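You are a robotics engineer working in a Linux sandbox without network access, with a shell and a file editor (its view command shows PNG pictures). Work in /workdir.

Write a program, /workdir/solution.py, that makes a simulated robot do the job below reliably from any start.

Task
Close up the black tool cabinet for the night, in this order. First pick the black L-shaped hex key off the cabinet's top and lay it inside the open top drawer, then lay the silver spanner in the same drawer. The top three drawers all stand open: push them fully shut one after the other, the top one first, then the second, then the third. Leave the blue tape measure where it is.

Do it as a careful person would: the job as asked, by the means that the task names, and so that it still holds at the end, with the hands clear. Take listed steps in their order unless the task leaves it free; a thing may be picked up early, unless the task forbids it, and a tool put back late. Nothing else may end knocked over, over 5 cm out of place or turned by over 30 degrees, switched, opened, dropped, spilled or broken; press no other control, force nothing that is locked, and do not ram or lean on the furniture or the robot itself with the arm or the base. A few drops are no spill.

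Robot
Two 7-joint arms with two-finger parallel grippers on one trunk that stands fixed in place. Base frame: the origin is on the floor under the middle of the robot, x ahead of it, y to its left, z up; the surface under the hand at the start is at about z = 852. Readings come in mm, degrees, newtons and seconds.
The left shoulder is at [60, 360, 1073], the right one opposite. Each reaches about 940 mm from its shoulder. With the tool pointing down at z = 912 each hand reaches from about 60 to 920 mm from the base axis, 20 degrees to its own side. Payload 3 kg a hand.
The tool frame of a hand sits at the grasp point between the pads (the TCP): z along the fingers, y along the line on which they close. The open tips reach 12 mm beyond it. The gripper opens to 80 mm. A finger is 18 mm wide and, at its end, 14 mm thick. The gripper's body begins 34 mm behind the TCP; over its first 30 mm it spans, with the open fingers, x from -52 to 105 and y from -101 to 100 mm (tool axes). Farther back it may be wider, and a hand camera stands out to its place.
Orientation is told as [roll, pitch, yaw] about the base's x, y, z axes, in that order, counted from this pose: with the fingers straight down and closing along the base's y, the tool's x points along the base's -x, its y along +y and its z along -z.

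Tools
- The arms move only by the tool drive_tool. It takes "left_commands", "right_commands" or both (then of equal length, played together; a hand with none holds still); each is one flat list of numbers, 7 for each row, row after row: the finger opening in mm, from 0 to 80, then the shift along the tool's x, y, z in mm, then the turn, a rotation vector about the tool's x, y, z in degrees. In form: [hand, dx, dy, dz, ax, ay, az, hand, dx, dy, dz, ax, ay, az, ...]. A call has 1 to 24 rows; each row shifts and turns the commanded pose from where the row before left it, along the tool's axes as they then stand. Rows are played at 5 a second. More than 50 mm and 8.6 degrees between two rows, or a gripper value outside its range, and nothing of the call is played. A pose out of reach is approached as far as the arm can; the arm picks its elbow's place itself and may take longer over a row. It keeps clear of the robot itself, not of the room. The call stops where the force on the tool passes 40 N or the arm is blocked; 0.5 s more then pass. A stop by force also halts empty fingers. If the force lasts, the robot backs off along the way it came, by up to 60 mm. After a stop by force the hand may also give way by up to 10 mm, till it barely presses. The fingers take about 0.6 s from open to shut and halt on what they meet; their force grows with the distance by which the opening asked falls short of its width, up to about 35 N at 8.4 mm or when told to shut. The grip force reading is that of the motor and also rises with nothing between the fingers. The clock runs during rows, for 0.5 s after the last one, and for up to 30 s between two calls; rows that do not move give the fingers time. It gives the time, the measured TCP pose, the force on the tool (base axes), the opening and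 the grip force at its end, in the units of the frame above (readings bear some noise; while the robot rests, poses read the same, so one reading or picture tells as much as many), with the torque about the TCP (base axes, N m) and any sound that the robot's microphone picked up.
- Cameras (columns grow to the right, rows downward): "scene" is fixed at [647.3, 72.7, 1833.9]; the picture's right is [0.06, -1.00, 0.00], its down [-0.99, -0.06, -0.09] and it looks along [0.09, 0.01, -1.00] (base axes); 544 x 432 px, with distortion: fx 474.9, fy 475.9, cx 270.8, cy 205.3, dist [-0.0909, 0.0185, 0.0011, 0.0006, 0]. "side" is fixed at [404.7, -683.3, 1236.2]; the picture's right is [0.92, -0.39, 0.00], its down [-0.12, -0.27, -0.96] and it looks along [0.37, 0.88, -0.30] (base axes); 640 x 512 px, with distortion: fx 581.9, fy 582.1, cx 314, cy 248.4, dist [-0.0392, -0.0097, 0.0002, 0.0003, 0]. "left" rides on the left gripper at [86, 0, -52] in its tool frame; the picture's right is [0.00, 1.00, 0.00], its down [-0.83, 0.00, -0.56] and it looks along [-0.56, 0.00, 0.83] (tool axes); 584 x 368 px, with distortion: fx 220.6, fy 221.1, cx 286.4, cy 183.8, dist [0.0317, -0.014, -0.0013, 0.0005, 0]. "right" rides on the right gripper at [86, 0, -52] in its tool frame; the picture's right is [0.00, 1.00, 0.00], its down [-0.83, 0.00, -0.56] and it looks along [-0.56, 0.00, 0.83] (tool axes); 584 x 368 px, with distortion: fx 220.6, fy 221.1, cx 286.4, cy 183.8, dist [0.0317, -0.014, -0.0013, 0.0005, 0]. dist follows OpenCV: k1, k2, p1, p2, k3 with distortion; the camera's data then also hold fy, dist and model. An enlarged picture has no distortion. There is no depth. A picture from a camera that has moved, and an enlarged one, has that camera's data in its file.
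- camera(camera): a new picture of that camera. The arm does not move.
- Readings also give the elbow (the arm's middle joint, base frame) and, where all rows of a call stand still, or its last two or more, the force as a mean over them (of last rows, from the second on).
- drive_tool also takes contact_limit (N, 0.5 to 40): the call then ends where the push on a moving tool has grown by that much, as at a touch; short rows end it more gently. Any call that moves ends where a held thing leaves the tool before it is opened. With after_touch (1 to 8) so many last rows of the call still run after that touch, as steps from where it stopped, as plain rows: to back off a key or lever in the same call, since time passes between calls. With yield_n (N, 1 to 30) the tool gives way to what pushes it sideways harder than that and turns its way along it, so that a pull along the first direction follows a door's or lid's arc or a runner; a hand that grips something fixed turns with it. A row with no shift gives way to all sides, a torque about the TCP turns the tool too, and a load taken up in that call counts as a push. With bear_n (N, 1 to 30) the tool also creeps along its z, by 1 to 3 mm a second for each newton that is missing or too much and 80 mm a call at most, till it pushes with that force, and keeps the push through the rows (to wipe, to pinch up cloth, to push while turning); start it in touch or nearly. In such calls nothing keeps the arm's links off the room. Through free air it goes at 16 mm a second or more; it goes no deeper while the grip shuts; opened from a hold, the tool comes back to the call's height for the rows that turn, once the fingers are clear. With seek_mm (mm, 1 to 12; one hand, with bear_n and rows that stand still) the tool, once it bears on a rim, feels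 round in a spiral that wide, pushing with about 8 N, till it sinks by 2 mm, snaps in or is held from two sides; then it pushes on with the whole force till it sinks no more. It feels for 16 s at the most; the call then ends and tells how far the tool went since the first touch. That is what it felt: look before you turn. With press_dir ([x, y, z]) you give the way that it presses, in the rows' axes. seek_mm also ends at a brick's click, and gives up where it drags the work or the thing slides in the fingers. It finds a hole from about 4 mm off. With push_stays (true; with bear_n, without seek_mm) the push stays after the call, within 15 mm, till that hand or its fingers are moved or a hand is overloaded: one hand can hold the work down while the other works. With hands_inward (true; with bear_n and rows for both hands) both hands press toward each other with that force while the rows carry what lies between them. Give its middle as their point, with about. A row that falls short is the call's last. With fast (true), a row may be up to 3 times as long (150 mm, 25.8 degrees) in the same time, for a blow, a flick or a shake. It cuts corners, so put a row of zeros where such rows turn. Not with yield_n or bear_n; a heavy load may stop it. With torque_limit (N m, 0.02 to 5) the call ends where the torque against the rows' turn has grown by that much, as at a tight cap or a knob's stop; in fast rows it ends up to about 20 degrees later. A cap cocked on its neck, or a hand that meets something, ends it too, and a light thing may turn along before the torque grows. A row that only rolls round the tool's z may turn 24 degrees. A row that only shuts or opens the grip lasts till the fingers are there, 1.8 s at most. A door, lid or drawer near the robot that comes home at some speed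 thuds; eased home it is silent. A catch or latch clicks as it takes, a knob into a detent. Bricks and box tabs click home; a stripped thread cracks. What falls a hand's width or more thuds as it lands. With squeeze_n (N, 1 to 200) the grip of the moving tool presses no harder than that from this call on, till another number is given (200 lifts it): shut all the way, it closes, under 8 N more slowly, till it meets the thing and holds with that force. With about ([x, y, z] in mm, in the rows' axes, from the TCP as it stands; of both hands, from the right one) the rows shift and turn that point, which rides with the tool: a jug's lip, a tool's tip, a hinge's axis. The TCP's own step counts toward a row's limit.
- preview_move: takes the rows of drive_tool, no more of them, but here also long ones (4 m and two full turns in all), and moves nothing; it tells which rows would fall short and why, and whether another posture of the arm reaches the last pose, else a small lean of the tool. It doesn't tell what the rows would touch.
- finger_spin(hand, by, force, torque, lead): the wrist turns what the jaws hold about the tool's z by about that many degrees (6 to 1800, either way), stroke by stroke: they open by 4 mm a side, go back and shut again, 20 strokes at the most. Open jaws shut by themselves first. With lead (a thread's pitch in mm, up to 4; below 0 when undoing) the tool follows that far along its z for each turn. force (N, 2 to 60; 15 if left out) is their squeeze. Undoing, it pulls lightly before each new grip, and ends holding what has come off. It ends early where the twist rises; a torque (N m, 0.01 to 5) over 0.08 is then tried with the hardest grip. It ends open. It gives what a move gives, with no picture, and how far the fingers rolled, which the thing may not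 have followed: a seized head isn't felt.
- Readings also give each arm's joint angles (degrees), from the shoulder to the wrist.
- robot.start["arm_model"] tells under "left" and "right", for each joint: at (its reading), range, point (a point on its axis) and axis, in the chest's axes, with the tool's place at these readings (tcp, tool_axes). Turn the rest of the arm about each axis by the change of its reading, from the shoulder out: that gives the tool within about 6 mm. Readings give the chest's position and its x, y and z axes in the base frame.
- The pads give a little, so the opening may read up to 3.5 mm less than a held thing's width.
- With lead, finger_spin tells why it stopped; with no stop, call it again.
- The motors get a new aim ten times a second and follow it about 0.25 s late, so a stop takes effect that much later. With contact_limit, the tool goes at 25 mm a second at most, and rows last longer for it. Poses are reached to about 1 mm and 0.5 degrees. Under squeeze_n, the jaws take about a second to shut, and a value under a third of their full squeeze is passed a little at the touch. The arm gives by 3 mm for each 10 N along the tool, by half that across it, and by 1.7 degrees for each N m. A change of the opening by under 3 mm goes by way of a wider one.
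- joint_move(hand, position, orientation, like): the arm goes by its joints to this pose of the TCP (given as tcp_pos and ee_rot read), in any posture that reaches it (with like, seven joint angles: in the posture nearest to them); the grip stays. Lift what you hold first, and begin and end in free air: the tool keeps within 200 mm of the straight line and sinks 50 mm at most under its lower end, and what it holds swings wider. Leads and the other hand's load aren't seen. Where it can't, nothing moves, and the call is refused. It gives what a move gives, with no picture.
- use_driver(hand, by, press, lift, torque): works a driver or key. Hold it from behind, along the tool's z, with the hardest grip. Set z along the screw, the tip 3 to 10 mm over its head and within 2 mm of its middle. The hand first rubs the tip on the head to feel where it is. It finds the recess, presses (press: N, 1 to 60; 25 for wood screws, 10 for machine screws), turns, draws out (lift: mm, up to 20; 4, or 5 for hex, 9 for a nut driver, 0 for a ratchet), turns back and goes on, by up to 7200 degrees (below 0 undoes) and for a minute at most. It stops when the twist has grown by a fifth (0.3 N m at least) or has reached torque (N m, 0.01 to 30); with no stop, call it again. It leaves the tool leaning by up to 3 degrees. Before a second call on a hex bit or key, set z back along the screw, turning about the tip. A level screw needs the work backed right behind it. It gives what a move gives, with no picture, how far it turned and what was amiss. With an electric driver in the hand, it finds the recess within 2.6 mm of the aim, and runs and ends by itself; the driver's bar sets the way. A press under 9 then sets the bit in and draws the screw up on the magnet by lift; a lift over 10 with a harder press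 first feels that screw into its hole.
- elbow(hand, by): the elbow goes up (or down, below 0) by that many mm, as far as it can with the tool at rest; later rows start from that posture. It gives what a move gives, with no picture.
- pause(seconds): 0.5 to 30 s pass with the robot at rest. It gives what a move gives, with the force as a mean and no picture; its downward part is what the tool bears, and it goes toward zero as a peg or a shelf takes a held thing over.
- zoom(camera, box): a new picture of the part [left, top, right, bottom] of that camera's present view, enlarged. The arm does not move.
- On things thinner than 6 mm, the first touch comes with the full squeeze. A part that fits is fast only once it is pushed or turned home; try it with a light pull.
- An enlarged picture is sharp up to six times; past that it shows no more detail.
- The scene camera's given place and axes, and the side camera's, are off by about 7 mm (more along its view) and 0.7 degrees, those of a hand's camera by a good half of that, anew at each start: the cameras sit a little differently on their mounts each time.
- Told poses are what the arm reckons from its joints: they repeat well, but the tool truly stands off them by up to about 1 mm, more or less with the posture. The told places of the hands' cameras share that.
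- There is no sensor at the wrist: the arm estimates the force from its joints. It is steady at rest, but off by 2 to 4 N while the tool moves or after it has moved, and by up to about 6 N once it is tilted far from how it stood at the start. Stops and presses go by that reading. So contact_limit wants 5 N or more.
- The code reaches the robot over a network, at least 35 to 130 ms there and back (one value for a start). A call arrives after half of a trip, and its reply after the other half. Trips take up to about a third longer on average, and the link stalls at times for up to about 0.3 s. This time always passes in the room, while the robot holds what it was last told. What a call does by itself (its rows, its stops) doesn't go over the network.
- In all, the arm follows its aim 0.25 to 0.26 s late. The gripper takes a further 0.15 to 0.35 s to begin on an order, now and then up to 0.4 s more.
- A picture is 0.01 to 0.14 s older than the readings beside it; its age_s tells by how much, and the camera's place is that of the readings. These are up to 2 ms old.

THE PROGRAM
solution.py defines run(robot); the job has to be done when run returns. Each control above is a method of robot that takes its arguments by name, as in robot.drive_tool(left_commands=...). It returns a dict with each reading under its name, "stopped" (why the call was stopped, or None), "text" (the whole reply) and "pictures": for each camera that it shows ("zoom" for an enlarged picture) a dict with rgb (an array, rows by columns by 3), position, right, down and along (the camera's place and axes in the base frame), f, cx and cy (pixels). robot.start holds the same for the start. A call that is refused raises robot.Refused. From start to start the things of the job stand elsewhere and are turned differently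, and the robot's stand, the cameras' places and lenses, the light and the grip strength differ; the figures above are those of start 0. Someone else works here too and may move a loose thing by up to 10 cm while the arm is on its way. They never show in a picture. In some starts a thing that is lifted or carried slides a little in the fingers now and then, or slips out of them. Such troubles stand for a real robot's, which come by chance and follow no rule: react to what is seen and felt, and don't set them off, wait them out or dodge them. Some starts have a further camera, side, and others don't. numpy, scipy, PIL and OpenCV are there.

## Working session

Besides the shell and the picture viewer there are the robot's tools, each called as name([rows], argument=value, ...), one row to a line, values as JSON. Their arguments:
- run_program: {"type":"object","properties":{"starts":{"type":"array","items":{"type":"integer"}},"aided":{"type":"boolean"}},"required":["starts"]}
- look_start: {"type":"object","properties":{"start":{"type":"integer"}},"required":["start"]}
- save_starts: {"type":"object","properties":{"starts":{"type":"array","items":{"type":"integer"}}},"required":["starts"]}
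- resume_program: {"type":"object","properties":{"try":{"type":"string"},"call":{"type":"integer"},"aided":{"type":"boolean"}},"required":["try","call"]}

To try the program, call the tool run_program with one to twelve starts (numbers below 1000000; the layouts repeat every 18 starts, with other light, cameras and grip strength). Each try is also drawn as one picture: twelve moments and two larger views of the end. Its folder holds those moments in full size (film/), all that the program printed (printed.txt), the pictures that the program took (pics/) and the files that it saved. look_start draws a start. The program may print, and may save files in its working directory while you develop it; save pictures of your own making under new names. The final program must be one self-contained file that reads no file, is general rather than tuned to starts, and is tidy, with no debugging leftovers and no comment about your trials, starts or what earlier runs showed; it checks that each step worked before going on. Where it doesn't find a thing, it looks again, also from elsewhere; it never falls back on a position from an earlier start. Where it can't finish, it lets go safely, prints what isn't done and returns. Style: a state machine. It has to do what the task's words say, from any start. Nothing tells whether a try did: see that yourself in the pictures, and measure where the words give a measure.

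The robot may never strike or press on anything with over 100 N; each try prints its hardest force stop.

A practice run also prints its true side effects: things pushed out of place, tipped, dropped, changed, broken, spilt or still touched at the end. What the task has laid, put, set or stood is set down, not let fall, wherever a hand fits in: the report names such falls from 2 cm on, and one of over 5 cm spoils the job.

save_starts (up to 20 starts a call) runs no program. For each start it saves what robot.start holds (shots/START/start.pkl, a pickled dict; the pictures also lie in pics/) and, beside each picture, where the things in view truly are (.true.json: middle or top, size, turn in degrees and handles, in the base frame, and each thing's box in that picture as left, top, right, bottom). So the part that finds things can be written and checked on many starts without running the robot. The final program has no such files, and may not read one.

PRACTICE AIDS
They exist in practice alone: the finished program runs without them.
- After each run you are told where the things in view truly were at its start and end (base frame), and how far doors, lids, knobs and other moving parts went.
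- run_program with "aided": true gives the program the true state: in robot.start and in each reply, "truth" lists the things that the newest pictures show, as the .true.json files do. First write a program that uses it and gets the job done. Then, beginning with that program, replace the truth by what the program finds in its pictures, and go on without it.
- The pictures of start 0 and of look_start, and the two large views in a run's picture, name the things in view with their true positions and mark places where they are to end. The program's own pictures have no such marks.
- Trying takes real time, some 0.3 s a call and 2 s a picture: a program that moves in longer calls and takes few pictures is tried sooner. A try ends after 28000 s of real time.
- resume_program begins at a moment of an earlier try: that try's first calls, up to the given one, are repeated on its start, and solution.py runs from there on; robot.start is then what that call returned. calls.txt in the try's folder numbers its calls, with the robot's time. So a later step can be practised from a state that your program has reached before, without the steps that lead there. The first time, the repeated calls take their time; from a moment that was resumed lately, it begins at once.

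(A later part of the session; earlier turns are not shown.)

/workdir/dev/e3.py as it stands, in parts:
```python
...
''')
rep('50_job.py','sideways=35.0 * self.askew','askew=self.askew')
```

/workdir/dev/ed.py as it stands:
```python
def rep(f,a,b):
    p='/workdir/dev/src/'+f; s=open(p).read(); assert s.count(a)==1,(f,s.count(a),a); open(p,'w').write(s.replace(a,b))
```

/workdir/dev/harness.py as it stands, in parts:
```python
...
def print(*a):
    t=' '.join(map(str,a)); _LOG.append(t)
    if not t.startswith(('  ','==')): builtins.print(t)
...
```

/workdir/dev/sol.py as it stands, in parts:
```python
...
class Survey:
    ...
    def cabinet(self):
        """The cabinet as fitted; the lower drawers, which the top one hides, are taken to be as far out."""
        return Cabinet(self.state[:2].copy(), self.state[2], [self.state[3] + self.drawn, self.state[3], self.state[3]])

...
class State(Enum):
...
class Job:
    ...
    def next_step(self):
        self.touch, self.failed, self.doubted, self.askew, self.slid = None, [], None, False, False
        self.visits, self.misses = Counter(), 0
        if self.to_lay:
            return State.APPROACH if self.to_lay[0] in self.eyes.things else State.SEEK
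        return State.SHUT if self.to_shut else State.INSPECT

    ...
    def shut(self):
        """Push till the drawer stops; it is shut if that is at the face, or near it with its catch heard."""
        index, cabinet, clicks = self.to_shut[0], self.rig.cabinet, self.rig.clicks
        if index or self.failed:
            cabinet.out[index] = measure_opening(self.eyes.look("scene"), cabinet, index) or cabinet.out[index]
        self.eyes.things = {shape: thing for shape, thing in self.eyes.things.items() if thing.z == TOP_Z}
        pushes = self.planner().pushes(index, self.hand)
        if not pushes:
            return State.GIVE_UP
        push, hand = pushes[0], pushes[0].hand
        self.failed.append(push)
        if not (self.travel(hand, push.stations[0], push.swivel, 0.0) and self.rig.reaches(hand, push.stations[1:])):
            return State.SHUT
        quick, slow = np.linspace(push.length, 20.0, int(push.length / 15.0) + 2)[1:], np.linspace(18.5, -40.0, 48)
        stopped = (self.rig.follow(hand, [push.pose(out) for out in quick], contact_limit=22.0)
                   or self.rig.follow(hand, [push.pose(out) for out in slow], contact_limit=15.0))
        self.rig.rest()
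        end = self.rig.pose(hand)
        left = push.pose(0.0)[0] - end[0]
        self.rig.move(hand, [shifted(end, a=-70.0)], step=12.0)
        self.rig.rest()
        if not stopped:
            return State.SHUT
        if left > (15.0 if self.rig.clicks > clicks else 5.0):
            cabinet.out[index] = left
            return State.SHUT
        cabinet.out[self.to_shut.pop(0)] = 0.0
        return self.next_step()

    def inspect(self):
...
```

run_program(starts=[78,77,13,20,7,16], aided=true)

```text
start 78: the program ran to its end; ended at 250 s after 152 calls; force stops 2, the hardest at 40 N; side effects: none; picture: runs/037_start78/film.png
truly, at the start (base frame, mm): large hex key middle [628.0, 460.0, 965.0], turned -156.0 degrees; top tool cabinet drawer inside top [623.0, 340.0, 852.0], turned -45.0 degrees; spanner middle [801.0, 405.0, 964.0], turned 12.0 degrees; top tool cabinet drawer middle [559.0, 277.0, 872.0], slid to 220.0 (shut 0.0, open 375.0); second tool cabinet drawer middle [644.0, 362.0, 779.0], slid to 100.0 (shut 0.0, open 375.0); tape measure middle [807.0, 596.0, 993.0], turned -135.0 degrees
truly, at the end (base frame, mm): large hex key middle [756.0, 397.0, 857.0], turned -147.0 degrees; spanner middle [827.0, 320.0, 856.0], turned 10.0 degrees; top tool cabinet drawer middle [715.0, 432.0, 872.0], slid to -0.0 (shut 0.0, open 375.0); second tool cabinet drawer middle [715.0, 432.0, 779.0], slid to -0.0 (shut 0.0, open 375.0); third tool cabinet drawer middle [715.0, 432.0, 685.0], slid to -0.0 (shut 0.0, open 375.0); tool clamp switch middle [407.0, -888.0, 1093.0], turned to 0.0 degrees (shut 0.0, open 100.0); press main switch middle [407.0, -888.0, 975.0], turned to 90.0 degrees (shut 0.0, open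 90.0); back gauge switch middle [331.0, -963.0, 1093.0], turned to 0.0 degrees (shut 0.0, open 90.0)
truly, parts that move: top tool cabinet drawer slides from 0 (shut) to 375 (open) mm: 220 at the start, 0 to 220 on the way, -0 at the end; second tool cabinet drawer slides from 0 (shut) to 375 (open) mm: 100 at the start, -0 to 100 on the way, -0 at the end; third tool cabinet drawer slides from 0 (shut) to 375 (open) mm: 100 at the start, -0 to 100 on the way, -0 at the end; tool clamp switch turns from 0 (shut) to 100 (open) degrees: 0 at the start, 0 to 0 on the way, 0 at the end; press main switch turns from 0 (shut) to 90 (open) degrees: 90 at the start, 90 to 90 on the way, 90 at the end; back gauge switch turns from 0 (shut) to 90 (open) degrees: 0 at the start, 0 to 0 on the way, 0 at the end
The hex key and the spanner are laid in the top drawer, and the three drawers are shut.
LOCA SURV SEEK APPR AIM AIM APPR AIM PINC CARR LAY CONF APPR AIM PINC CARR LAY CONF SHUT SHUT SHUT INSP

start 77: the program ran to its end; ended at 249 s after 152 calls; force stops 0; side effects: none; picture: runs/037_start77/film.png
truly, at the start (base frame, mm): large hex key middle [687.0, -612.0, 965.0], turned 178.0 degrees; top tool cabinet drawer inside top [482.0, -482.0, 852.0], turned -135.0 degrees; spanner middle [400.0, -608.0, 964.0], turned -129.0 degrees; top tool cabinet drawer middle [418.0, -418.0, 872.0], slid to 220.0 (shut 0.0, open 375.0); second tool cabinet drawer middle [503.0, -503.0, 779.0], slid to 100.0 (shut 0.0, open 375.0)
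truly, at the end (base frame, mm): large hex key middle [678.0, -479.0, 857.0], turned 147.0 degrees; spanner middle [579.0, -552.0, 856.0], turned 166.0 degrees; top tool cabinet drawer middle [574.0, -574.0, 872.0], slid to -0.0 (shut 0.0, open 375.0); second tool cabinet drawer middle [574.0, -574.0, 779.0], slid to -0.0 (shut 0.0, open 375.0); third tool cabinet drawer middle [574.0, -574.0, 685.0], slid to -0.0 (shut 0.0, open 375.0); tape measure middle [596.0, -720.0, 993.0], turned 135.0 degrees
truly, parts that move: top tool cabinet drawer slides from 0 (shut) to 375 (open) mm: 220 at the start, 0 to 220 on the way, -0 at the end; second tool cabinet drawer slides from 0 (shut) to 375 (open) mm: 100 at the start, -0 to 100 on the way, -0 at the end; third tool cabinet drawer slides from 0 (shut) to 375 (open) mm: 100 at the start, -0 to 100 on the way, -0 at the end; fourth tool cabinet drawer slides from 0 (shut) to 375 (open) mm: 0 at the start, 0 to 0 on the way, 0 at the end; fifth tool cabinet drawer slides from 0 (shut) to 375 (open) mm: 0 at the start, 0 to 0 on the way, 0 at the end
The hex key and the spanner are laid in the top drawer, and the three drawers are shut.
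LOCA SURV SEEK APPR AIM PINC CARR LAY CONF APPR AIM PINC CARR LAY CONF SHUT SHUT SHUT SHUT INSP

start 13: the program ran to its end; ended at 300 s after 179 calls; force stops 0; side effects: none; picture: runs/037_start13/film.png
truly, at the start (base frame, mm): large hex key middle [953.0, 199.0, 965.0], turned 18.0 degrees; top tool cabinet drawer inside top [681.0, 50.0, 852.0], turned -90.0 degrees; spanner middle [789.0, -111.0, 964.0], turned -168.0 degrees; top tool cabinet drawer middle [591.0, 50.0, 872.0], slid to 220.0 (shut 0.0, open 375.0); second tool cabinet drawer middle [711.0, 50.0, 779.0], slid to 100.0 (shut 0.0, open 375.0); tape measure middle [930.0, -39.0, 993.0], turned 180.0 degrees
truly, at the end (base frame, mm): large hex key middle [779.0, 110.0, 857.0], turned 18.0 degrees; spanner middle [805.0, -113.0, 856.0], turned -143.0 degrees; top tool cabinet drawer middle [811.0, 50.0, 872.0], slid to -0.0 (shut 0.0, open 375.0); second tool cabinet drawer middle [811.0, 50.0, 779.0], slid to -0.0 (shut 0.0, open 375.0); third tool cabinet drawer middle [811.0, 50.0, 685.0], slid to -0.0 (shut 0.0, open 375.0)
truly, parts that move: top tool cabinet drawer slides from 0 (shut) to 375 (open) mm: 220 at the start, 0 to 220 on the way, -0 at the end; second tool cabinet drawer slides from 0 (shut) to 375 (open) mm: 100 at the start, -0 to 100 on the way, -0 at the end; third tool cabinet drawer slides from 0 (shut) to 375 (open) mm: 100 at the start, -0 to 100 on the way, -0 at the end
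The hex key and the spanner are laid in the top drawer, and the three drawers are shut.
LOCA SURV SEEK APPR AIM SLID AIM APPR AIM PINC CARR LAY CONF APPR AIM PINC CARR RECO APPR AIM PINC CARR LAY CONF SHUT SHUT SHUT INSP

start 20: the program ran to its end; ended at 337 s after 204 calls; force stops 1, the hardest at 40 N; side effects: none; picture: runs/037_start20/film.png
truly, at the start (base frame, mm): large hex key middle [743.0, 147.0, 965.0], turned -59.0 degrees; top tool cabinet drawer inside top [681.0, -100.0, 852.0], turned -90.0 degrees; spanner middle [916.0, -33.0, 964.0], turned 9.0 degrees; top tool cabinet drawer middle [591.0, -100.0, 872.0], slid to 220.0 (shut 0.0, open 375.0); second tool cabinet drawer middle [711.0, -100.0, 779.0], slid to 100.0 (shut 0.0, open 375.0); third tool cabinet drawer middle [711.0, -100.0, 685.0], slid to 100.0 (shut 0.0, open 375.0)
truly, at the end (base frame, mm): large hex key middle [835.0, 87.0, 857.0], turned -18.0 degrees; spanner middle [804.0, -98.0, 856.0], turned 43.0 degrees; top tool cabinet drawer middle [811.0, -100.0, 872.0], slid to -0.0 (shut 0.0, open 375.0); second tool cabinet drawer middle [811.0, -100.0, 779.0], slid to -0.0 (shut 0.0, open 375.0); third tool cabinet drawer middle [811.0, -100.0, 685.0], slid to -0.0 (shut 0.0, open 375.0)
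truly, parts that move: top tool cabinet drawer slides from 0 (shut) to 375 (open) mm: 220 at the start, 0 to 220 on the way, -0 at the end; second tool cabinet drawer slides from 0 (shut) to 375 (open) mm: 100 at the start, -0 to 100 on the way, -0 at the end; third tool cabinet drawer slides from 0 (shut) to 375 (open) mm: 100 at the start, -0 to 100 on the way, -0 at the end
The hex key and the spanner are laid in the top drawer, and the three drawers are shut.
LOCA SURV SEEK APPR AIM PINC CARR LAY CONF APPR AIM SLID AIM APPR AIM SLID AIM APPR AIM PINC CARR LAY CONF SHUT SHUT SHUT SHUT INSP

start 7: the program ran to its end; ended at 318 s after 196 calls; force stops 0; side effects: none; picture: runs/037_start7/film.png
truly, at the start (base frame, mm): large hex key middle [883.0, -315.0, 965.0], turned -140.0 degrees; top tool cabinet drawer inside top [623.0, -340.0, 852.0], turned -135.0 degrees; spanner middle [749.0, -409.0, 964.0], turned 130.0 degrees; top tool cabinet drawer middle [559.0, -277.0, 872.0], slid to 220.0 (shut 0.0, open 375.0); second tool cabinet drawer middle [644.0, -361.0, 779.0], slid to 100.0 (shut 0.0, open 375.0); third tool cabinet drawer middle [644.0, -361.0, 685.0], slid to 100.0 (shut 0.0, open 375.0)
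truly, at the end (base frame, mm): large hex key middle [816.0, -283.0, 857.0], turned -63.0 degrees; spanner middle [741.0, -398.0, 856.0], turned 99.0 degrees; top tool cabinet drawer middle [715.0, -432.0, 872.0], slid to -0.0 (shut 0.0, open 375.0); second tool cabinet drawer middle [715.0, -432.0, 779.0], slid to -0.0 (shut 0.0, open 375.0); third tool cabinet drawer middle [715.0, -432.0, 685.0], slid to -0.0 (shut 0.0, open 375.0)
truly, parts that move: top tool cabinet drawer slides from 0 (shut) to 375 (open) mm: 220 at the start, 0 to 220 on the way, -0 at the end; second tool cabinet drawer slides from 0 (shut) to 375 (open) mm: 100 at the start, -0 to 100 on the way, -0 at the end; third tool cabinet drawer slides from 0 (shut) to 375 (open) mm: 100 at the start, -0 to 100 on the way, -0 at the end; fourth tool cabinet drawer slides from 0 (shut) to 375 (open) mm: 0 at the start, 0 to 0 on the way, 0 at the end; fifth tool cabinet drawer slides from 0 (shut) to 375 (open) mm: 0 at the start, 0 to 0 on the way, 0 at the end
The hex key and the spanner are laid in the top drawer, and the three drawers are shut.
LOCA SURV SEEK APPR AIM PINC CARR RECO APPR AIM PINC CARR RECO APPR AIM SLID AIM APPR AIM PINC CARR LAY CONF APPR AIM PINC CARR LAY CONF SHUT SHUT SHUT INSP

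start 16: the program ran to its end; ended at 288 s after 168 calls; force stops 0; side effects: none; picture: runs/037_start16/film.png
truly, at the start (base frame, mm): large hex key middle [882.0, 82.0, 965.0], turned -111.0 degrees; top tool cabinet drawer inside top [731.0, 0.0, 852.0], turned -90.0 degrees; spanner middle [908.0, -146.0, 964.0], turned 105.0 degrees; top tool cabinet drawer middle [641.0, 0.0, 872.0], slid to 220.0 (shut 0.0, open 375.0); second tool cabinet drawer middle [761.0, 0.0, 779.0], slid to 100.0 (shut 0.0, open 375.0); third tool cabinet drawer middle [761.0, 0.0, 685.0], slid to 100.0 (shut 0.0, open 375.0)
truly, at the end (base frame, mm): large hex key middle [844.0, 72.0, 857.0], turned -102.0 degrees; spanner middle [851.0, -119.0, 856.0], turned 139.0 degrees; top tool cabinet drawer middle [861.0, 0.0, 872.0], slid to -0.0 (shut 0.0, open 375.0); second tool cabinet drawer middle [861.0, 0.0, 779.0], slid to -0.0 (shut 0.0, open 375.0); third tool cabinet drawer middle [861.0, 0.0, 685.0], slid to -0.0 (shut 0.0, open 375.0)
truly, parts that move: top tool cabinet drawer slides from 0 (shut) to 375 (open) mm: 220 at the start, 0 to 220 on the way, -0 at the end; second tool cabinet drawer slides from 0 (shut) to 375 (open) mm: 100 at the start, -0 to 100 on the way, -0 at the end; third tool cabinet drawer slides from 0 (shut) to 375 (open) mm: 100 at the start, -0 to 100 on the way, -0 at the end; fourth tool cabinet drawer slides from 0 (shut) to 375 (open) mm: 0 at the start, 0 to 0 on the way, 0 at the end; fifth tool cabinet drawer slides from 0 (shut) to 375 (open) mm: 0 at the start, 0 to 0 on the way, 0 at the end
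The hex key and the spanner are laid in the top drawer, and the three drawers are shut.
LOCA SURV SEEK APPR AIM PINC CARR LAY CONF APPR AIM SLID AIM APPR AIM PINC CARR LAY CONF SHUT SHUT SHUT INSP
```

```bash
cd /workdir/runs; for s in 78 77 13 20 7 16; do echo "--- $s"; grep CAB 037_start$s/log.txt | tail -1 | cut -c1-60;  sed -n '/== SHUT/,$p' 037_start$s/log.txt | grep -E "^== SH|OFFSET|PUSH|OPENING [12] [1-9]|stopped" | sed -E 's/q\[[^]]*\]//' | cut -c1-170; done; grep -h "passed its" 037_*/log.txt | cut -c1-200
```

```text
--- 78
  CAB [0.8 -0.4 0.0 -1.6] doubt [0.8 1.0 0.2 1.4] [10, 9] [1
== SHUT t149 call94
  PUSH right (-25.0, -35.0) cost15 sw-15.0 [-46.8 0.0 916.7 0.0 -35.0]
  #114 t191 r 24 p[-34.3 -0.4 918.1 -0.1 -35.1] F[-1 0 2] g0.0   stopped in row 7 (right hand): CONTACT 
== SHUT t195 call117
  OPENING 1 83.96174542139494
  PUSH right (-35.0, -45.0) cost11 sw0.0 [-47.3 0.0 820.6 0.0 -45.0]
  #125 t210 r 24 p[-34.8 -0.6 820.9 -0.0 -45.0] F[1 1 0] g0.0   stopped in row 4 (right hand): the force on the tool passed its limit at 40 N  ['heard: click']
== SHUT t214 call128
  OPENING 2 82.88410223502567
  PUSH right (-25.0, -45.0) cost15 sw0.0 [-47.3 0.0 727.1 0.0 -45.0]
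  #136 t229 r 24 p[-34.6 -0.5 727.0 0.1 -44.9] F[0 2 1] g0.0   stopped in row 3 (right hand): the force on the tool passed its limit at 40 N  
--- 77
  CAB [1.1 1.6 0.0 1.9] doubt [1.0 1.1 0.2 1.6] [16, 10] [2.
== SHUT t130 call85
  PUSH left (-25.0, -35.0) cost20 sw0.0 [-46.8 100.0 916.7 0.0 -35.0]
  #104 t171 l 24 p[-34.7 99.9 917.4 -0.4 -35.3] F[1 0 -0] g0.0   stopped in row 6 (left hand): CONTACT 
== SHUT t175 call107
  OPENING 1 89.04540377849916
  PUSH left (-25.0, -45.0) cost13 sw0.0 [-47.3 0.0 820.6 0.0 -45.0]
  #115 t190 l 24 p[-35.6 0.7 821.5 -0.2 -45.4] F[-4 -1 -2] g0.0   stopped in row 4 (left hand): CONTACT 
== SHUT t194 call118
  OPENING 2 89.1761524294416
  PUSH left (-25.0, -45.0) cost20 sw0.0 [-47.3 50.0 727.1 0.0 -45.0]
== SHUT t215 call129
  PUSH left (-25.0, -45.0) cost20 sw0.0 [-47.3 150.0 727.1 0.0 -45.0]
  #136 t229 l 24 p[-35.8 149.9 727.7 -0.2 -45.4] F[-8 1 2] g0.0   stopped in row 5 (left hand): CONTACT 
--- 13
  CAB [0.4 0.7 0.1 -0.1] doubt [0.7 1.0 0.1 1.3] [11, 8] [-1
== SHUT t219 call134
  PUSH right (-35.0, -35.0) cost14 sw0.0 [-46.8 50.0 916.7 0.0 -35.0]
  #144 t244 r 24 p[-56.7 50.3 917.0 -0.1 -35.2] F[-0 -1 0] g0.0   stopped in row 14 (right hand): CONTACT 
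== SHUT t248 call147
  OPENING 1 109.54935421939516
  PUSH right (-45.0, -45.0) cost16 sw-30.0 [-47.3 150.0 820.6 0.0 -45.0]
  #154 t262 r 24 p[-57.1 150.9 820.6 -0.0 -45.0] F[-1 -1 1] g0.0   stopped in row 13 (right hand): CONTACT ['heard: click']
== SHUT t266 call157
  OPENING 2 109.29820621948232
  PUSH right (-45.0, -55.0) cost22 sw-30.0 [-47.5 100.0 724.5 0.0 -55.0]
  #164 t279 r 24 p[-57.3 100.3 725.5 0.1 -55.3] F[2 -2 -1] g0.0   stopped in row 14 (right hand): CONTACT ['heard: click']
--- 20
  CAB [-0.2 2.0 -0.1 1.4] doubt [0.6 1.8 0.2 1.5] [3, 11] [3
== SHUT t222 call132
  PUSH right (-35.0, -35.0) cost18 sw0.0 [-46.8 200.0 916.7 0.0 -35.0]
  #142 t246 r 24 p[-56.5 200.9 917.5 -0.0 -34.8] F[-2 -0 -1] g0.0   stopped in row 14 (right hand): CONTACT 
== SHUT t250 call145
  OPENING 1 111.5219077872861
  PUSH left (-45.0, -45.0) cost21 sw30.0 [-47.3 -100.0 820.6 0.0 -45.0]
  #170 t290 l 24 p[-56.5 -100.3 821.1 -0.2 -44.9] F[-2 -2 -2] g0.0   stopped in row 14 (left hand): CONTACT ['heard: click']
== SHUT t295 call173
  OPENING 2 112.877128512994
  PUSH left (-45.0, -55.0) cost20 sw15.0 [-47.5 -50.0 724.5 0.0 -55.0]
  #179 t302 l 10 p[-156.2 -50.7 726.8 0.1 -47.9] F[-4 -1 -1] g0.0   stopped in row 4 (left hand): the force on the tool passed its limit at 40 N  
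== SHUT t306 call182
  OPENING 2 111.877128512994
  PUSH left (-45.0, -55.0) cost23 sw30.0 [-47.5 -150.0 724.5 0.0 -55.0]
  #188 t318 l 24 p[-56.5 -151.2 724.5 0.3 -55.0] F[-2 -1 -2] g0.0   stopped in row 15 (left hand): CONTACT ['heard: click']
--- 7
  CAB [0.1 0.6 -0.1 -0.3] doubt [0.6 0.7 0.2 1.2] [10, 11] [
== SHUT t218 call139
  PUSH left (-25.0, -35.0) cost16 sw15.0 [-46.8 0.0 916.7 0.0 -35.0]
  #158 t259 l 24 p[-33.5 0.2 916.8 -0.0 -35.1] F[-2 1 -1] g0.0   stopped in row 7 (left hand): CONTACT 
== SHUT t262 call161
  OPENING 1 86.34146937995143
  PUSH left (-35.0, -45.0) cost12 sw0.0 [-47.3 0.0 820.6 0.0 -45.0]
  #169 t278 l 24 p[-33.9 0.6 822.0 -0.0 -45.0] F[-3 3 0] g0.0   stopped in row 5 (left hand): CONTACT ['heard: click']
== SHUT t282 call172
  OPENING 2 87.48576933128089
  PUSH left (-25.0, -45.0) cost15 sw0.0 [-47.3 0.0 727.1 0.0 -45.0]
  #180 t298 l 24 p[-34.2 -0.5 726.5 0.1 -44.8] F[-2 2 -0] g0.0   stopped in row 6 (left hand): CONTACT 
--- 16
  CAB [1.6 -0.8 0.1 0.3] doubt [0.6 1.0 0.2 1.5] [12, 5] [1.
== SHUT t207 call123
  PUSH right (-35.0, -35.0) cost15 sw0.0 [-46.8 100.0 916.7 0.0 -35.0]
  #133 t232 r 24 p[-57.4 100.1 916.5 -0.0 -34.7] F[1 -2 -0] g0.0   stopped in row 14 (right hand): CONTACT 
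== SHUT t236 call136
  OPENING 1 109.72110802498857
  PUSH right (-35.0, -45.0) cost16 sw0.0 [-47.3 150.0 820.6 0.0 -45.0]
  #143 t249 r 24 p[-58.0 150.0 820.9 0.1 -45.0] F[-1 -2 2] g0.0   stopped in row 13 (right hand): CONTACT ['heard: click']
== SHUT t254 call146
  OPENING 2 108.35052848145688
  PUSH right (-35.0, -45.0) cost20 sw-30.0 [-47.3 100.0 727.1 0.0 -45.0]
  #153 t268 r 24 p[-58.5 100.6 728.0 0.3 -45.2] F[-2 -1 -2] g0.0   stopped in row 13 (right hand): CONTACT ['heard: click']
  #179 t302 l 10 p[-156.2 -50.7 726.8 0.1 -47.9] F[-4 -1 -1] g0.0 q[98 75 -50 103 2 2 82]  stopped in row 4 (left hand): the force on the tool passed its limit at 40 N  
  #125 t210 r 24 p[-34.8 -0.6 820.9 -0.0 -45.0] F[1 1 0] g0.0 q[59 65 -10 73 1 -2 12]  stopped in row 4 (right hand): the force on the tool passed its limit at 40 N  ['heard: click']
  #136 t229 r 24 p[-34.6 -0.5 727.0 0.1 -44.9] F[0 2 1] g0.0 q[58 80 -10 59 -1 -3 15]  stopped in row 3 (right hand): the force on the tool passed its limit at 40 N  
```

```bash
cd /workdir/runs; sed -n '/== SHUT t194/,/== INSP/p' 037_start77/log.txt | cut -c1-200; echo; sed -n '/== SHUT t219/,/== SHUT t248/p' 037_start13/log.txt | cut -c1-200;  sed -n '/== SHUT t295/,/== SHUT t306/p' 037_start20/log.txt | cut -c1-200
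```

```text
== SHUT t194 call118
  #119 pic10 camera scene key[152 139 857]y-168 ner[133 17 856]y-149
  OPENING 2 89.1761524294416
  PUSH left (-25.0, -45.0) cost20 sw0.0 [-47.3 50.0 727.1 0.0 -45.0]
  #120 t197 l J p[-164.2 49.7 821.4 -0.1 -45.3] F[-0 -2 -3] g0.0 q[91 56 -26 100 25 -12 12] dq[0 0 -1 0 -3 0 3]  
  #121 t198 l J p[-164.7 49.6 732.3 0.2 -25.1] F[-2 -0 1] g0.0 q[70 60 -8 87 -15 10 37] dq[0 0 -0 -0 0 -0 0]  
  #124 t204 l 8 p[-67.6 49.8 727.3 -0.3 -43.9] F[-2 -1 0] g0.0 q[73 80 -21 59 -13 2 44]   
  #125 t210 l 24 p[-36.9 50.4 726.3 0.1 -44.8] F[-1 -1 -2] g0.0 q[67 94 -18 31 -11 14 39]   ['heard: click']
  #126 t211 l 24 p[-35.5 51.4 727.9 0.1 -44.9] F[1 0 -1] g0.0 q[68 95 -22 31 -4 14 36]   
  #128 t214 l 6 p[-105.3 50.9 728.3 0.1 -45.0] F[0 -0 -2] g0.0 q[82 75 -28 75 -3 -6 42]   
== SHUT t215 call129
  #130 pic11 camera scene key[152 139 857]y-168 ner[133 17 856]y-149
  OPENING 2 0.0
  PUSH left (-25.0, -45.0) cost20 sw0.0 [-47.3 150.0 727.1 0.0 -45.0]
  #131 t216 l J p[-165.2 149.8 732.0 -0.2 -25.3] F[1 -2 1] g0.0 q[62 56 -7 96 -6 4 21] dq[-0 0 0 0 -0 -1 -0]  
  #134 t222 l 8 p[-67.2 150.2 726.8 0.2 -43.5] F[-2 -0 -0] g0.0 q[66 75 -17 70 -3 -6 26]   
  #135 t228 l 24 p[-36.8 150.4 727.6 -0.1 -45.3] F[-0 -0 -0] g0.0 q[63 82 -15 56 -3 -1 25]   
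  #136 t229 l 24 p[-35.8 149.9 727.7 -0.2 -45.4] F[-8 1 2] g0.0 q[63 83 -15 55 -3 -1 25]  stopped in row 5 (left hand): CONTACT 
  #138 t232 l 6 p[-105.8 149.7 727.5 -0.1 -45.4] F[2 -0 -2] g0.0 q[71 70 -20 83 -1 -15 27]   
== INSPECT t233 call139

== SHUT t219 call134
  PUSH right (-35.0, -35.0) cost14 sw0.0 [-46.8 50.0 916.7 0.0 -35.0]
  #135 t222 r 3 p[-100.5 -159.5 995.9 35.8 0.2] F[-1 -1 -0] g0.0 q[25 11 0 116 0 53 -11]   
  #136 t224 r J p[-169.4 -89.4 1034.4 23.8 0.3] F[0 -1 -0] g0.0 q[31 4 4 119 -0 57 11] dq[-4 0 4 -0 -0 0 0]  
  #137 t225 r J p[-237.5 -19.5 1072.0 12.0 0.2] F[1 -2 0] g0.0 q[36 1 9 117 -0 62 33] dq[-9 0 9 -0 -0 0 0]  
  #138 t226 r J p[-305.8 50.4 1109.5 0.2 -0.1] F[0 -2 1] g0.0 q[41 1 14 111 -0 68 55] dq[-14 0 14 -0 -0 0 0]  
  #139 t228 r J p[-305.9 49.9 1013.1 0.1 -17.4] F[1 -1 0] g0.0 q[43 3 15 127 -23 43 73] dq[-17 0 17 -0 -1 0 1]  
  #140 t230 r J p[-305.6 50.0 916.4 0.0 -34.7] F[1 -1 -0] g0.0 q[81 13 -23 132 -57 29 109] dq[0 0 -0 0 0 -0 -0]  
  #143 t241 r 18 p[-66.5 50.0 918.6 -0.0 -35.1] F[1 -1 -1] g0.0 q[56 34 -17 103 -39 22 77]   ['heard: click']
  #144 t244 r 24 p[-56.7 50.3 917.0 -0.1 -35.2] F[-0 -1 0] g0.0 q[54 35 -17 101 -38 22 76]  stopped in row 14 (right hand): CONTACT 
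  #146 t247 r 6 p[-126.7 50.0 917.1 0.1 -35.3] F[2 -2 -1] g0.0 q[63 28 -21 112 -45 21 86]   
== SHUT t248 call147
== SHUT t295 call173
  #174 pic14 camera scene key[147 185 857]y-18 ner[116 0 856]y43
  OPENING 2 112.877128512994
  PUSH left (-45.0, -55.0) cost20 sw15.0 [-47.5 -50.0 724.5 0.0 -55.0]
  #175 t297 l J p[-190.0 -49.9 820.8 -0.2 -44.8] F[1 -1 -1] g0.0 q[100 55 -51 114 -21 7 91] dq[1 0 -0 0 3 -0 -2]  
  #176 t298 l J p[-189.5 -49.9 727.7 -0.0 -44.8] F[-1 -1 -1] g0.0 q[100 71 -48 108 2 2 81] dq[-0 -0 0 -0 1 -0 -1]  
  #179 t302 l 10 p[-156.2 -50.7 726.8 0.1 -47.9] F[-4 -1 -1] g0.0 q[98 75 -50 103 2 2 82]  stopped in row 4 (left hand): the force on the tool passed its limit at 40 N  
  #181 t304 l 6 p[-226.3 -50.6 727.1 0.1 -47.9] F[-0 0 -2] g0.0 q[109 73 -51 112 4 2 85]   
== SHUT t306 call182
```

```bash
cd /workdir/dev; sed -n 138,146p ../runs/037_start13/calls.txt; cat > ../solution.py <<'EOF'
import numpy as np
from scipy.spatial.transform import Rotation
def run(robot):
    r=robot.pause(seconds=0.5)
    R=Rotation.from_euler('xyz',r['right_ee_rot'],degrees=True).as_matrix()@np.diag([-1.,1,-1])
    def go(d,n):
        return robot.drive_tool(right_commands=[0,*(np.array([d/n,0,0])@R),0,0,0]*n,contact_limit=22.)
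    def show(r):
        robot.pause(seconds=1.)
        t=robot.camera(camera='scene')['truth']
        print(r['right_tcp_pos'],r['right_wrist_force'],r.get('heard'),bool(r['stopped']),[x.get('now') for x in t if x['name']=='top tool cabinet drawer'])
    show(go(215,16))
    for i in range(13):
        r=go(3,3); show(r)
        if r['stopped']: break
EOF
```

```text
138 226.1 s joint_move
139 227.5 s joint_move
140 229.5 s joint_move
141 230.6 s pause
142 230.7 s preview_move
143 240.8 s drive_tool
144 244.2 s drive_tool
145 245.2 s pause
146 247.0 s drive_tool
```

resume_program(try="037_start13", call=142, aided=true)

```text
start 13: the program ran to its end; ended at 280 s after 43 calls; force stops 0; side effects: cabinet drawer6 is still touched; picture: runs/038_start13/film.png
truly, at the start (base frame, mm): large hex key middle [953.0, 199.0, 965.0], turned 18.0 degrees; top tool cabinet drawer inside top [681.0, 50.0, 852.0], turned -90.0 degrees; spanner middle [789.0, -111.0, 964.0], turned -168.0 degrees; top tool cabinet drawer middle [591.0, 50.0, 872.0], slid to 220.0 (shut 0.0, open 375.0); second tool cabinet drawer middle [711.0, 50.0, 779.0], slid to 100.0 (shut 0.0, open 375.0); tape measure middle [930.0, -39.0, 993.0], turned 180.0 degrees
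truly, at the end (base frame, mm): large hex key middle [779.0, 110.0, 857.0], turned 18.0 degrees; spanner middle [805.0, -113.0, 856.0], turned -143.0 degrees; top tool cabinet drawer middle [811.0, 50.0, 872.0], slid to -0.0 (shut 0.0, open 375.0); second tool cabinet drawer middle [711.0, 50.0, 779.0], slid to 100.0 (shut 0.0, open 375.0); steel sample plate middle [681.0, -50.0, 760.0], turned -85.0 degrees; steel sample plate middle [821.0, 150.0, 760.0], turned -90.0 degrees; tape measure middle [930.0, -39.0, 993.0], turned 180.0 degrees
truly, parts that move: top tool cabinet drawer slides from 0 (shut) to 375 (open) mm: 220 at the start, 0 to 220 on the way, -0 at the end; second tool cabinet drawer slides from 0 (shut) to 375 (open) mm: 100 at the start, 100 to 100 on the way, 100 at the end; third tool cabinet drawer slides from 0 (shut) to 375 (open) mm: 100 at the start, 100 to 100 on the way, 100 at the end
[596.3, 100.5, 917.5] [-1.7, -0.7, -1.6] None False [35.2]
[598.0, 100.7, 917.7] [-2.1, -2.0, -1.7] None False [33.4]
[601.7, 100.6, 917.5] [-1.9, -3.3, -0.7] None False [29.9]
[604.5, 100.7, 917.5] [-2.9, -2.7, 0.1] None False [27.0]
[607.6, 100.5, 917.6] [-2.8, -2.2, -1.6] None False [23.9]
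[611.7, 100.6, 917.6] [-1.9, -1.4, -2.8] None False [20.0]
[613.3, 100.7, 917.6] [-3.1, -2.6, -1.7] None False [18.3]
[617.3, 100.8, 917.8] [-0.4, -1.5, -1.7] None False [14.1]
[620.1, 100.6, 917.6] [0.5, -1.6, -1.3] None False [0.0]
[623.1, 100.8, 917.4] [0.3, -1.1, -0.2] None False [0.0]
[625.9, 100.7, 916.9] [0.3, -0.4, -0.6] None False [0.0]
[629.3, 100.5, 916.8] [0.5, -1.6, -1.4] None False [0.0]
[631.6, 100.8, 917.0] [-4.4, -3.3, -0.6] None False [-0.0]
[631.6, 100.8, 917.0] [-9.3, -4.7, 0.0] None False [-0.0]
```

```bash
cd /workdir/dev; python3 - <<'EOF'
from ed import rep
rep('50_job.py','''        if not stopped:
            return State.SHUT
        if left > (15.0 if self.rig.clicks > clicks else 5.0):
            cabinet.out[index] = left
            return State.SHUT
        cabinet.out[self.to_shut.pop(0)] = 0.0
        return self.next_step()
''','''        if (stopped and left < 5.0) or (self.rig.clicks > clicks and left < 25.0):
            cabinet.out[self.to_shut.pop(0)] = 0.0
            return self.next_step()
        if stopped:
            cabinet.out[index] = left
        return State.SHUT
''')
rep('50_job.py','''"""Push till the drawer stops; it is shut if that is at the face, or near it with its catch heard."""''','''"""Push till the drawer stops. It is shut if that is at the face, or if its catch was heard to take it."""''')
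EOF
./build.sh; python3 lint.py; cp sol.py ../solution.py; rm -rf src_v25; cp -r src src_v25; sed -n '/    def shut/,/    def inspect/p' ../solution.py; cmp sol.py ../solution.py && echo installed
```

```text
attrs never read set()
1857 lines; over 120: 0 max 120
    def shut(self):
        """Push till the drawer stops. It is shut if that is at the face, or if its catch was heard to take it."""
        index, cabinet, clicks = self.to_shut[0], self.rig.cabinet, self.rig.clicks
        if index or self.failed:
            cabinet.out[index] = measure_opening(self.eyes.look("scene"), cabinet, index) or cabinet.out[index]
        self.eyes.things = {shape: thing for shape, thing in self.eyes.things.items() if thing.z == TOP_Z}
        pushes = self.planner().pushes(index, self.hand)
        if not pushes:
            return State.GIVE_UP
        push, hand = pushes[0], pushes[0].hand
        self.failed.append(push)
        if not (self.travel(hand, push.stations[0], push.swivel, 0.0) and self.rig.reaches(hand, push.stations[1:])):
            return State.SHUT
        quick, slow = np.linspace(push.length, 20.0, int(push.length / 15.0) + 2)[1:], np.linspace(18.5, -40.0, 48)
        stopped = (self.rig.follow(hand, [push.pose(out) for out in quick], contact_limit=22.0)
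                   or self.rig.follow(hand, [push.pose(out) for out in slow], contact_limit=15.0))
        self.rig.rest()
        end = self.rig.pose(hand)
        left = push.pose(0.0)[0] - end[0]
        self.rig.move(hand, [shifted(end, a=-70.0)], step=12.0)
        self.rig.rest()
        if (stopped and left < 5.0) or (self.rig.clicks > clicks and left < 25.0):
            cabinet.out[self.to_shut.pop(0)] = 0.0
            return self.next_step()
        if stopped:
            cabinet.out[index] = left
        return State.SHUT

    def inspect(self):
installed
```

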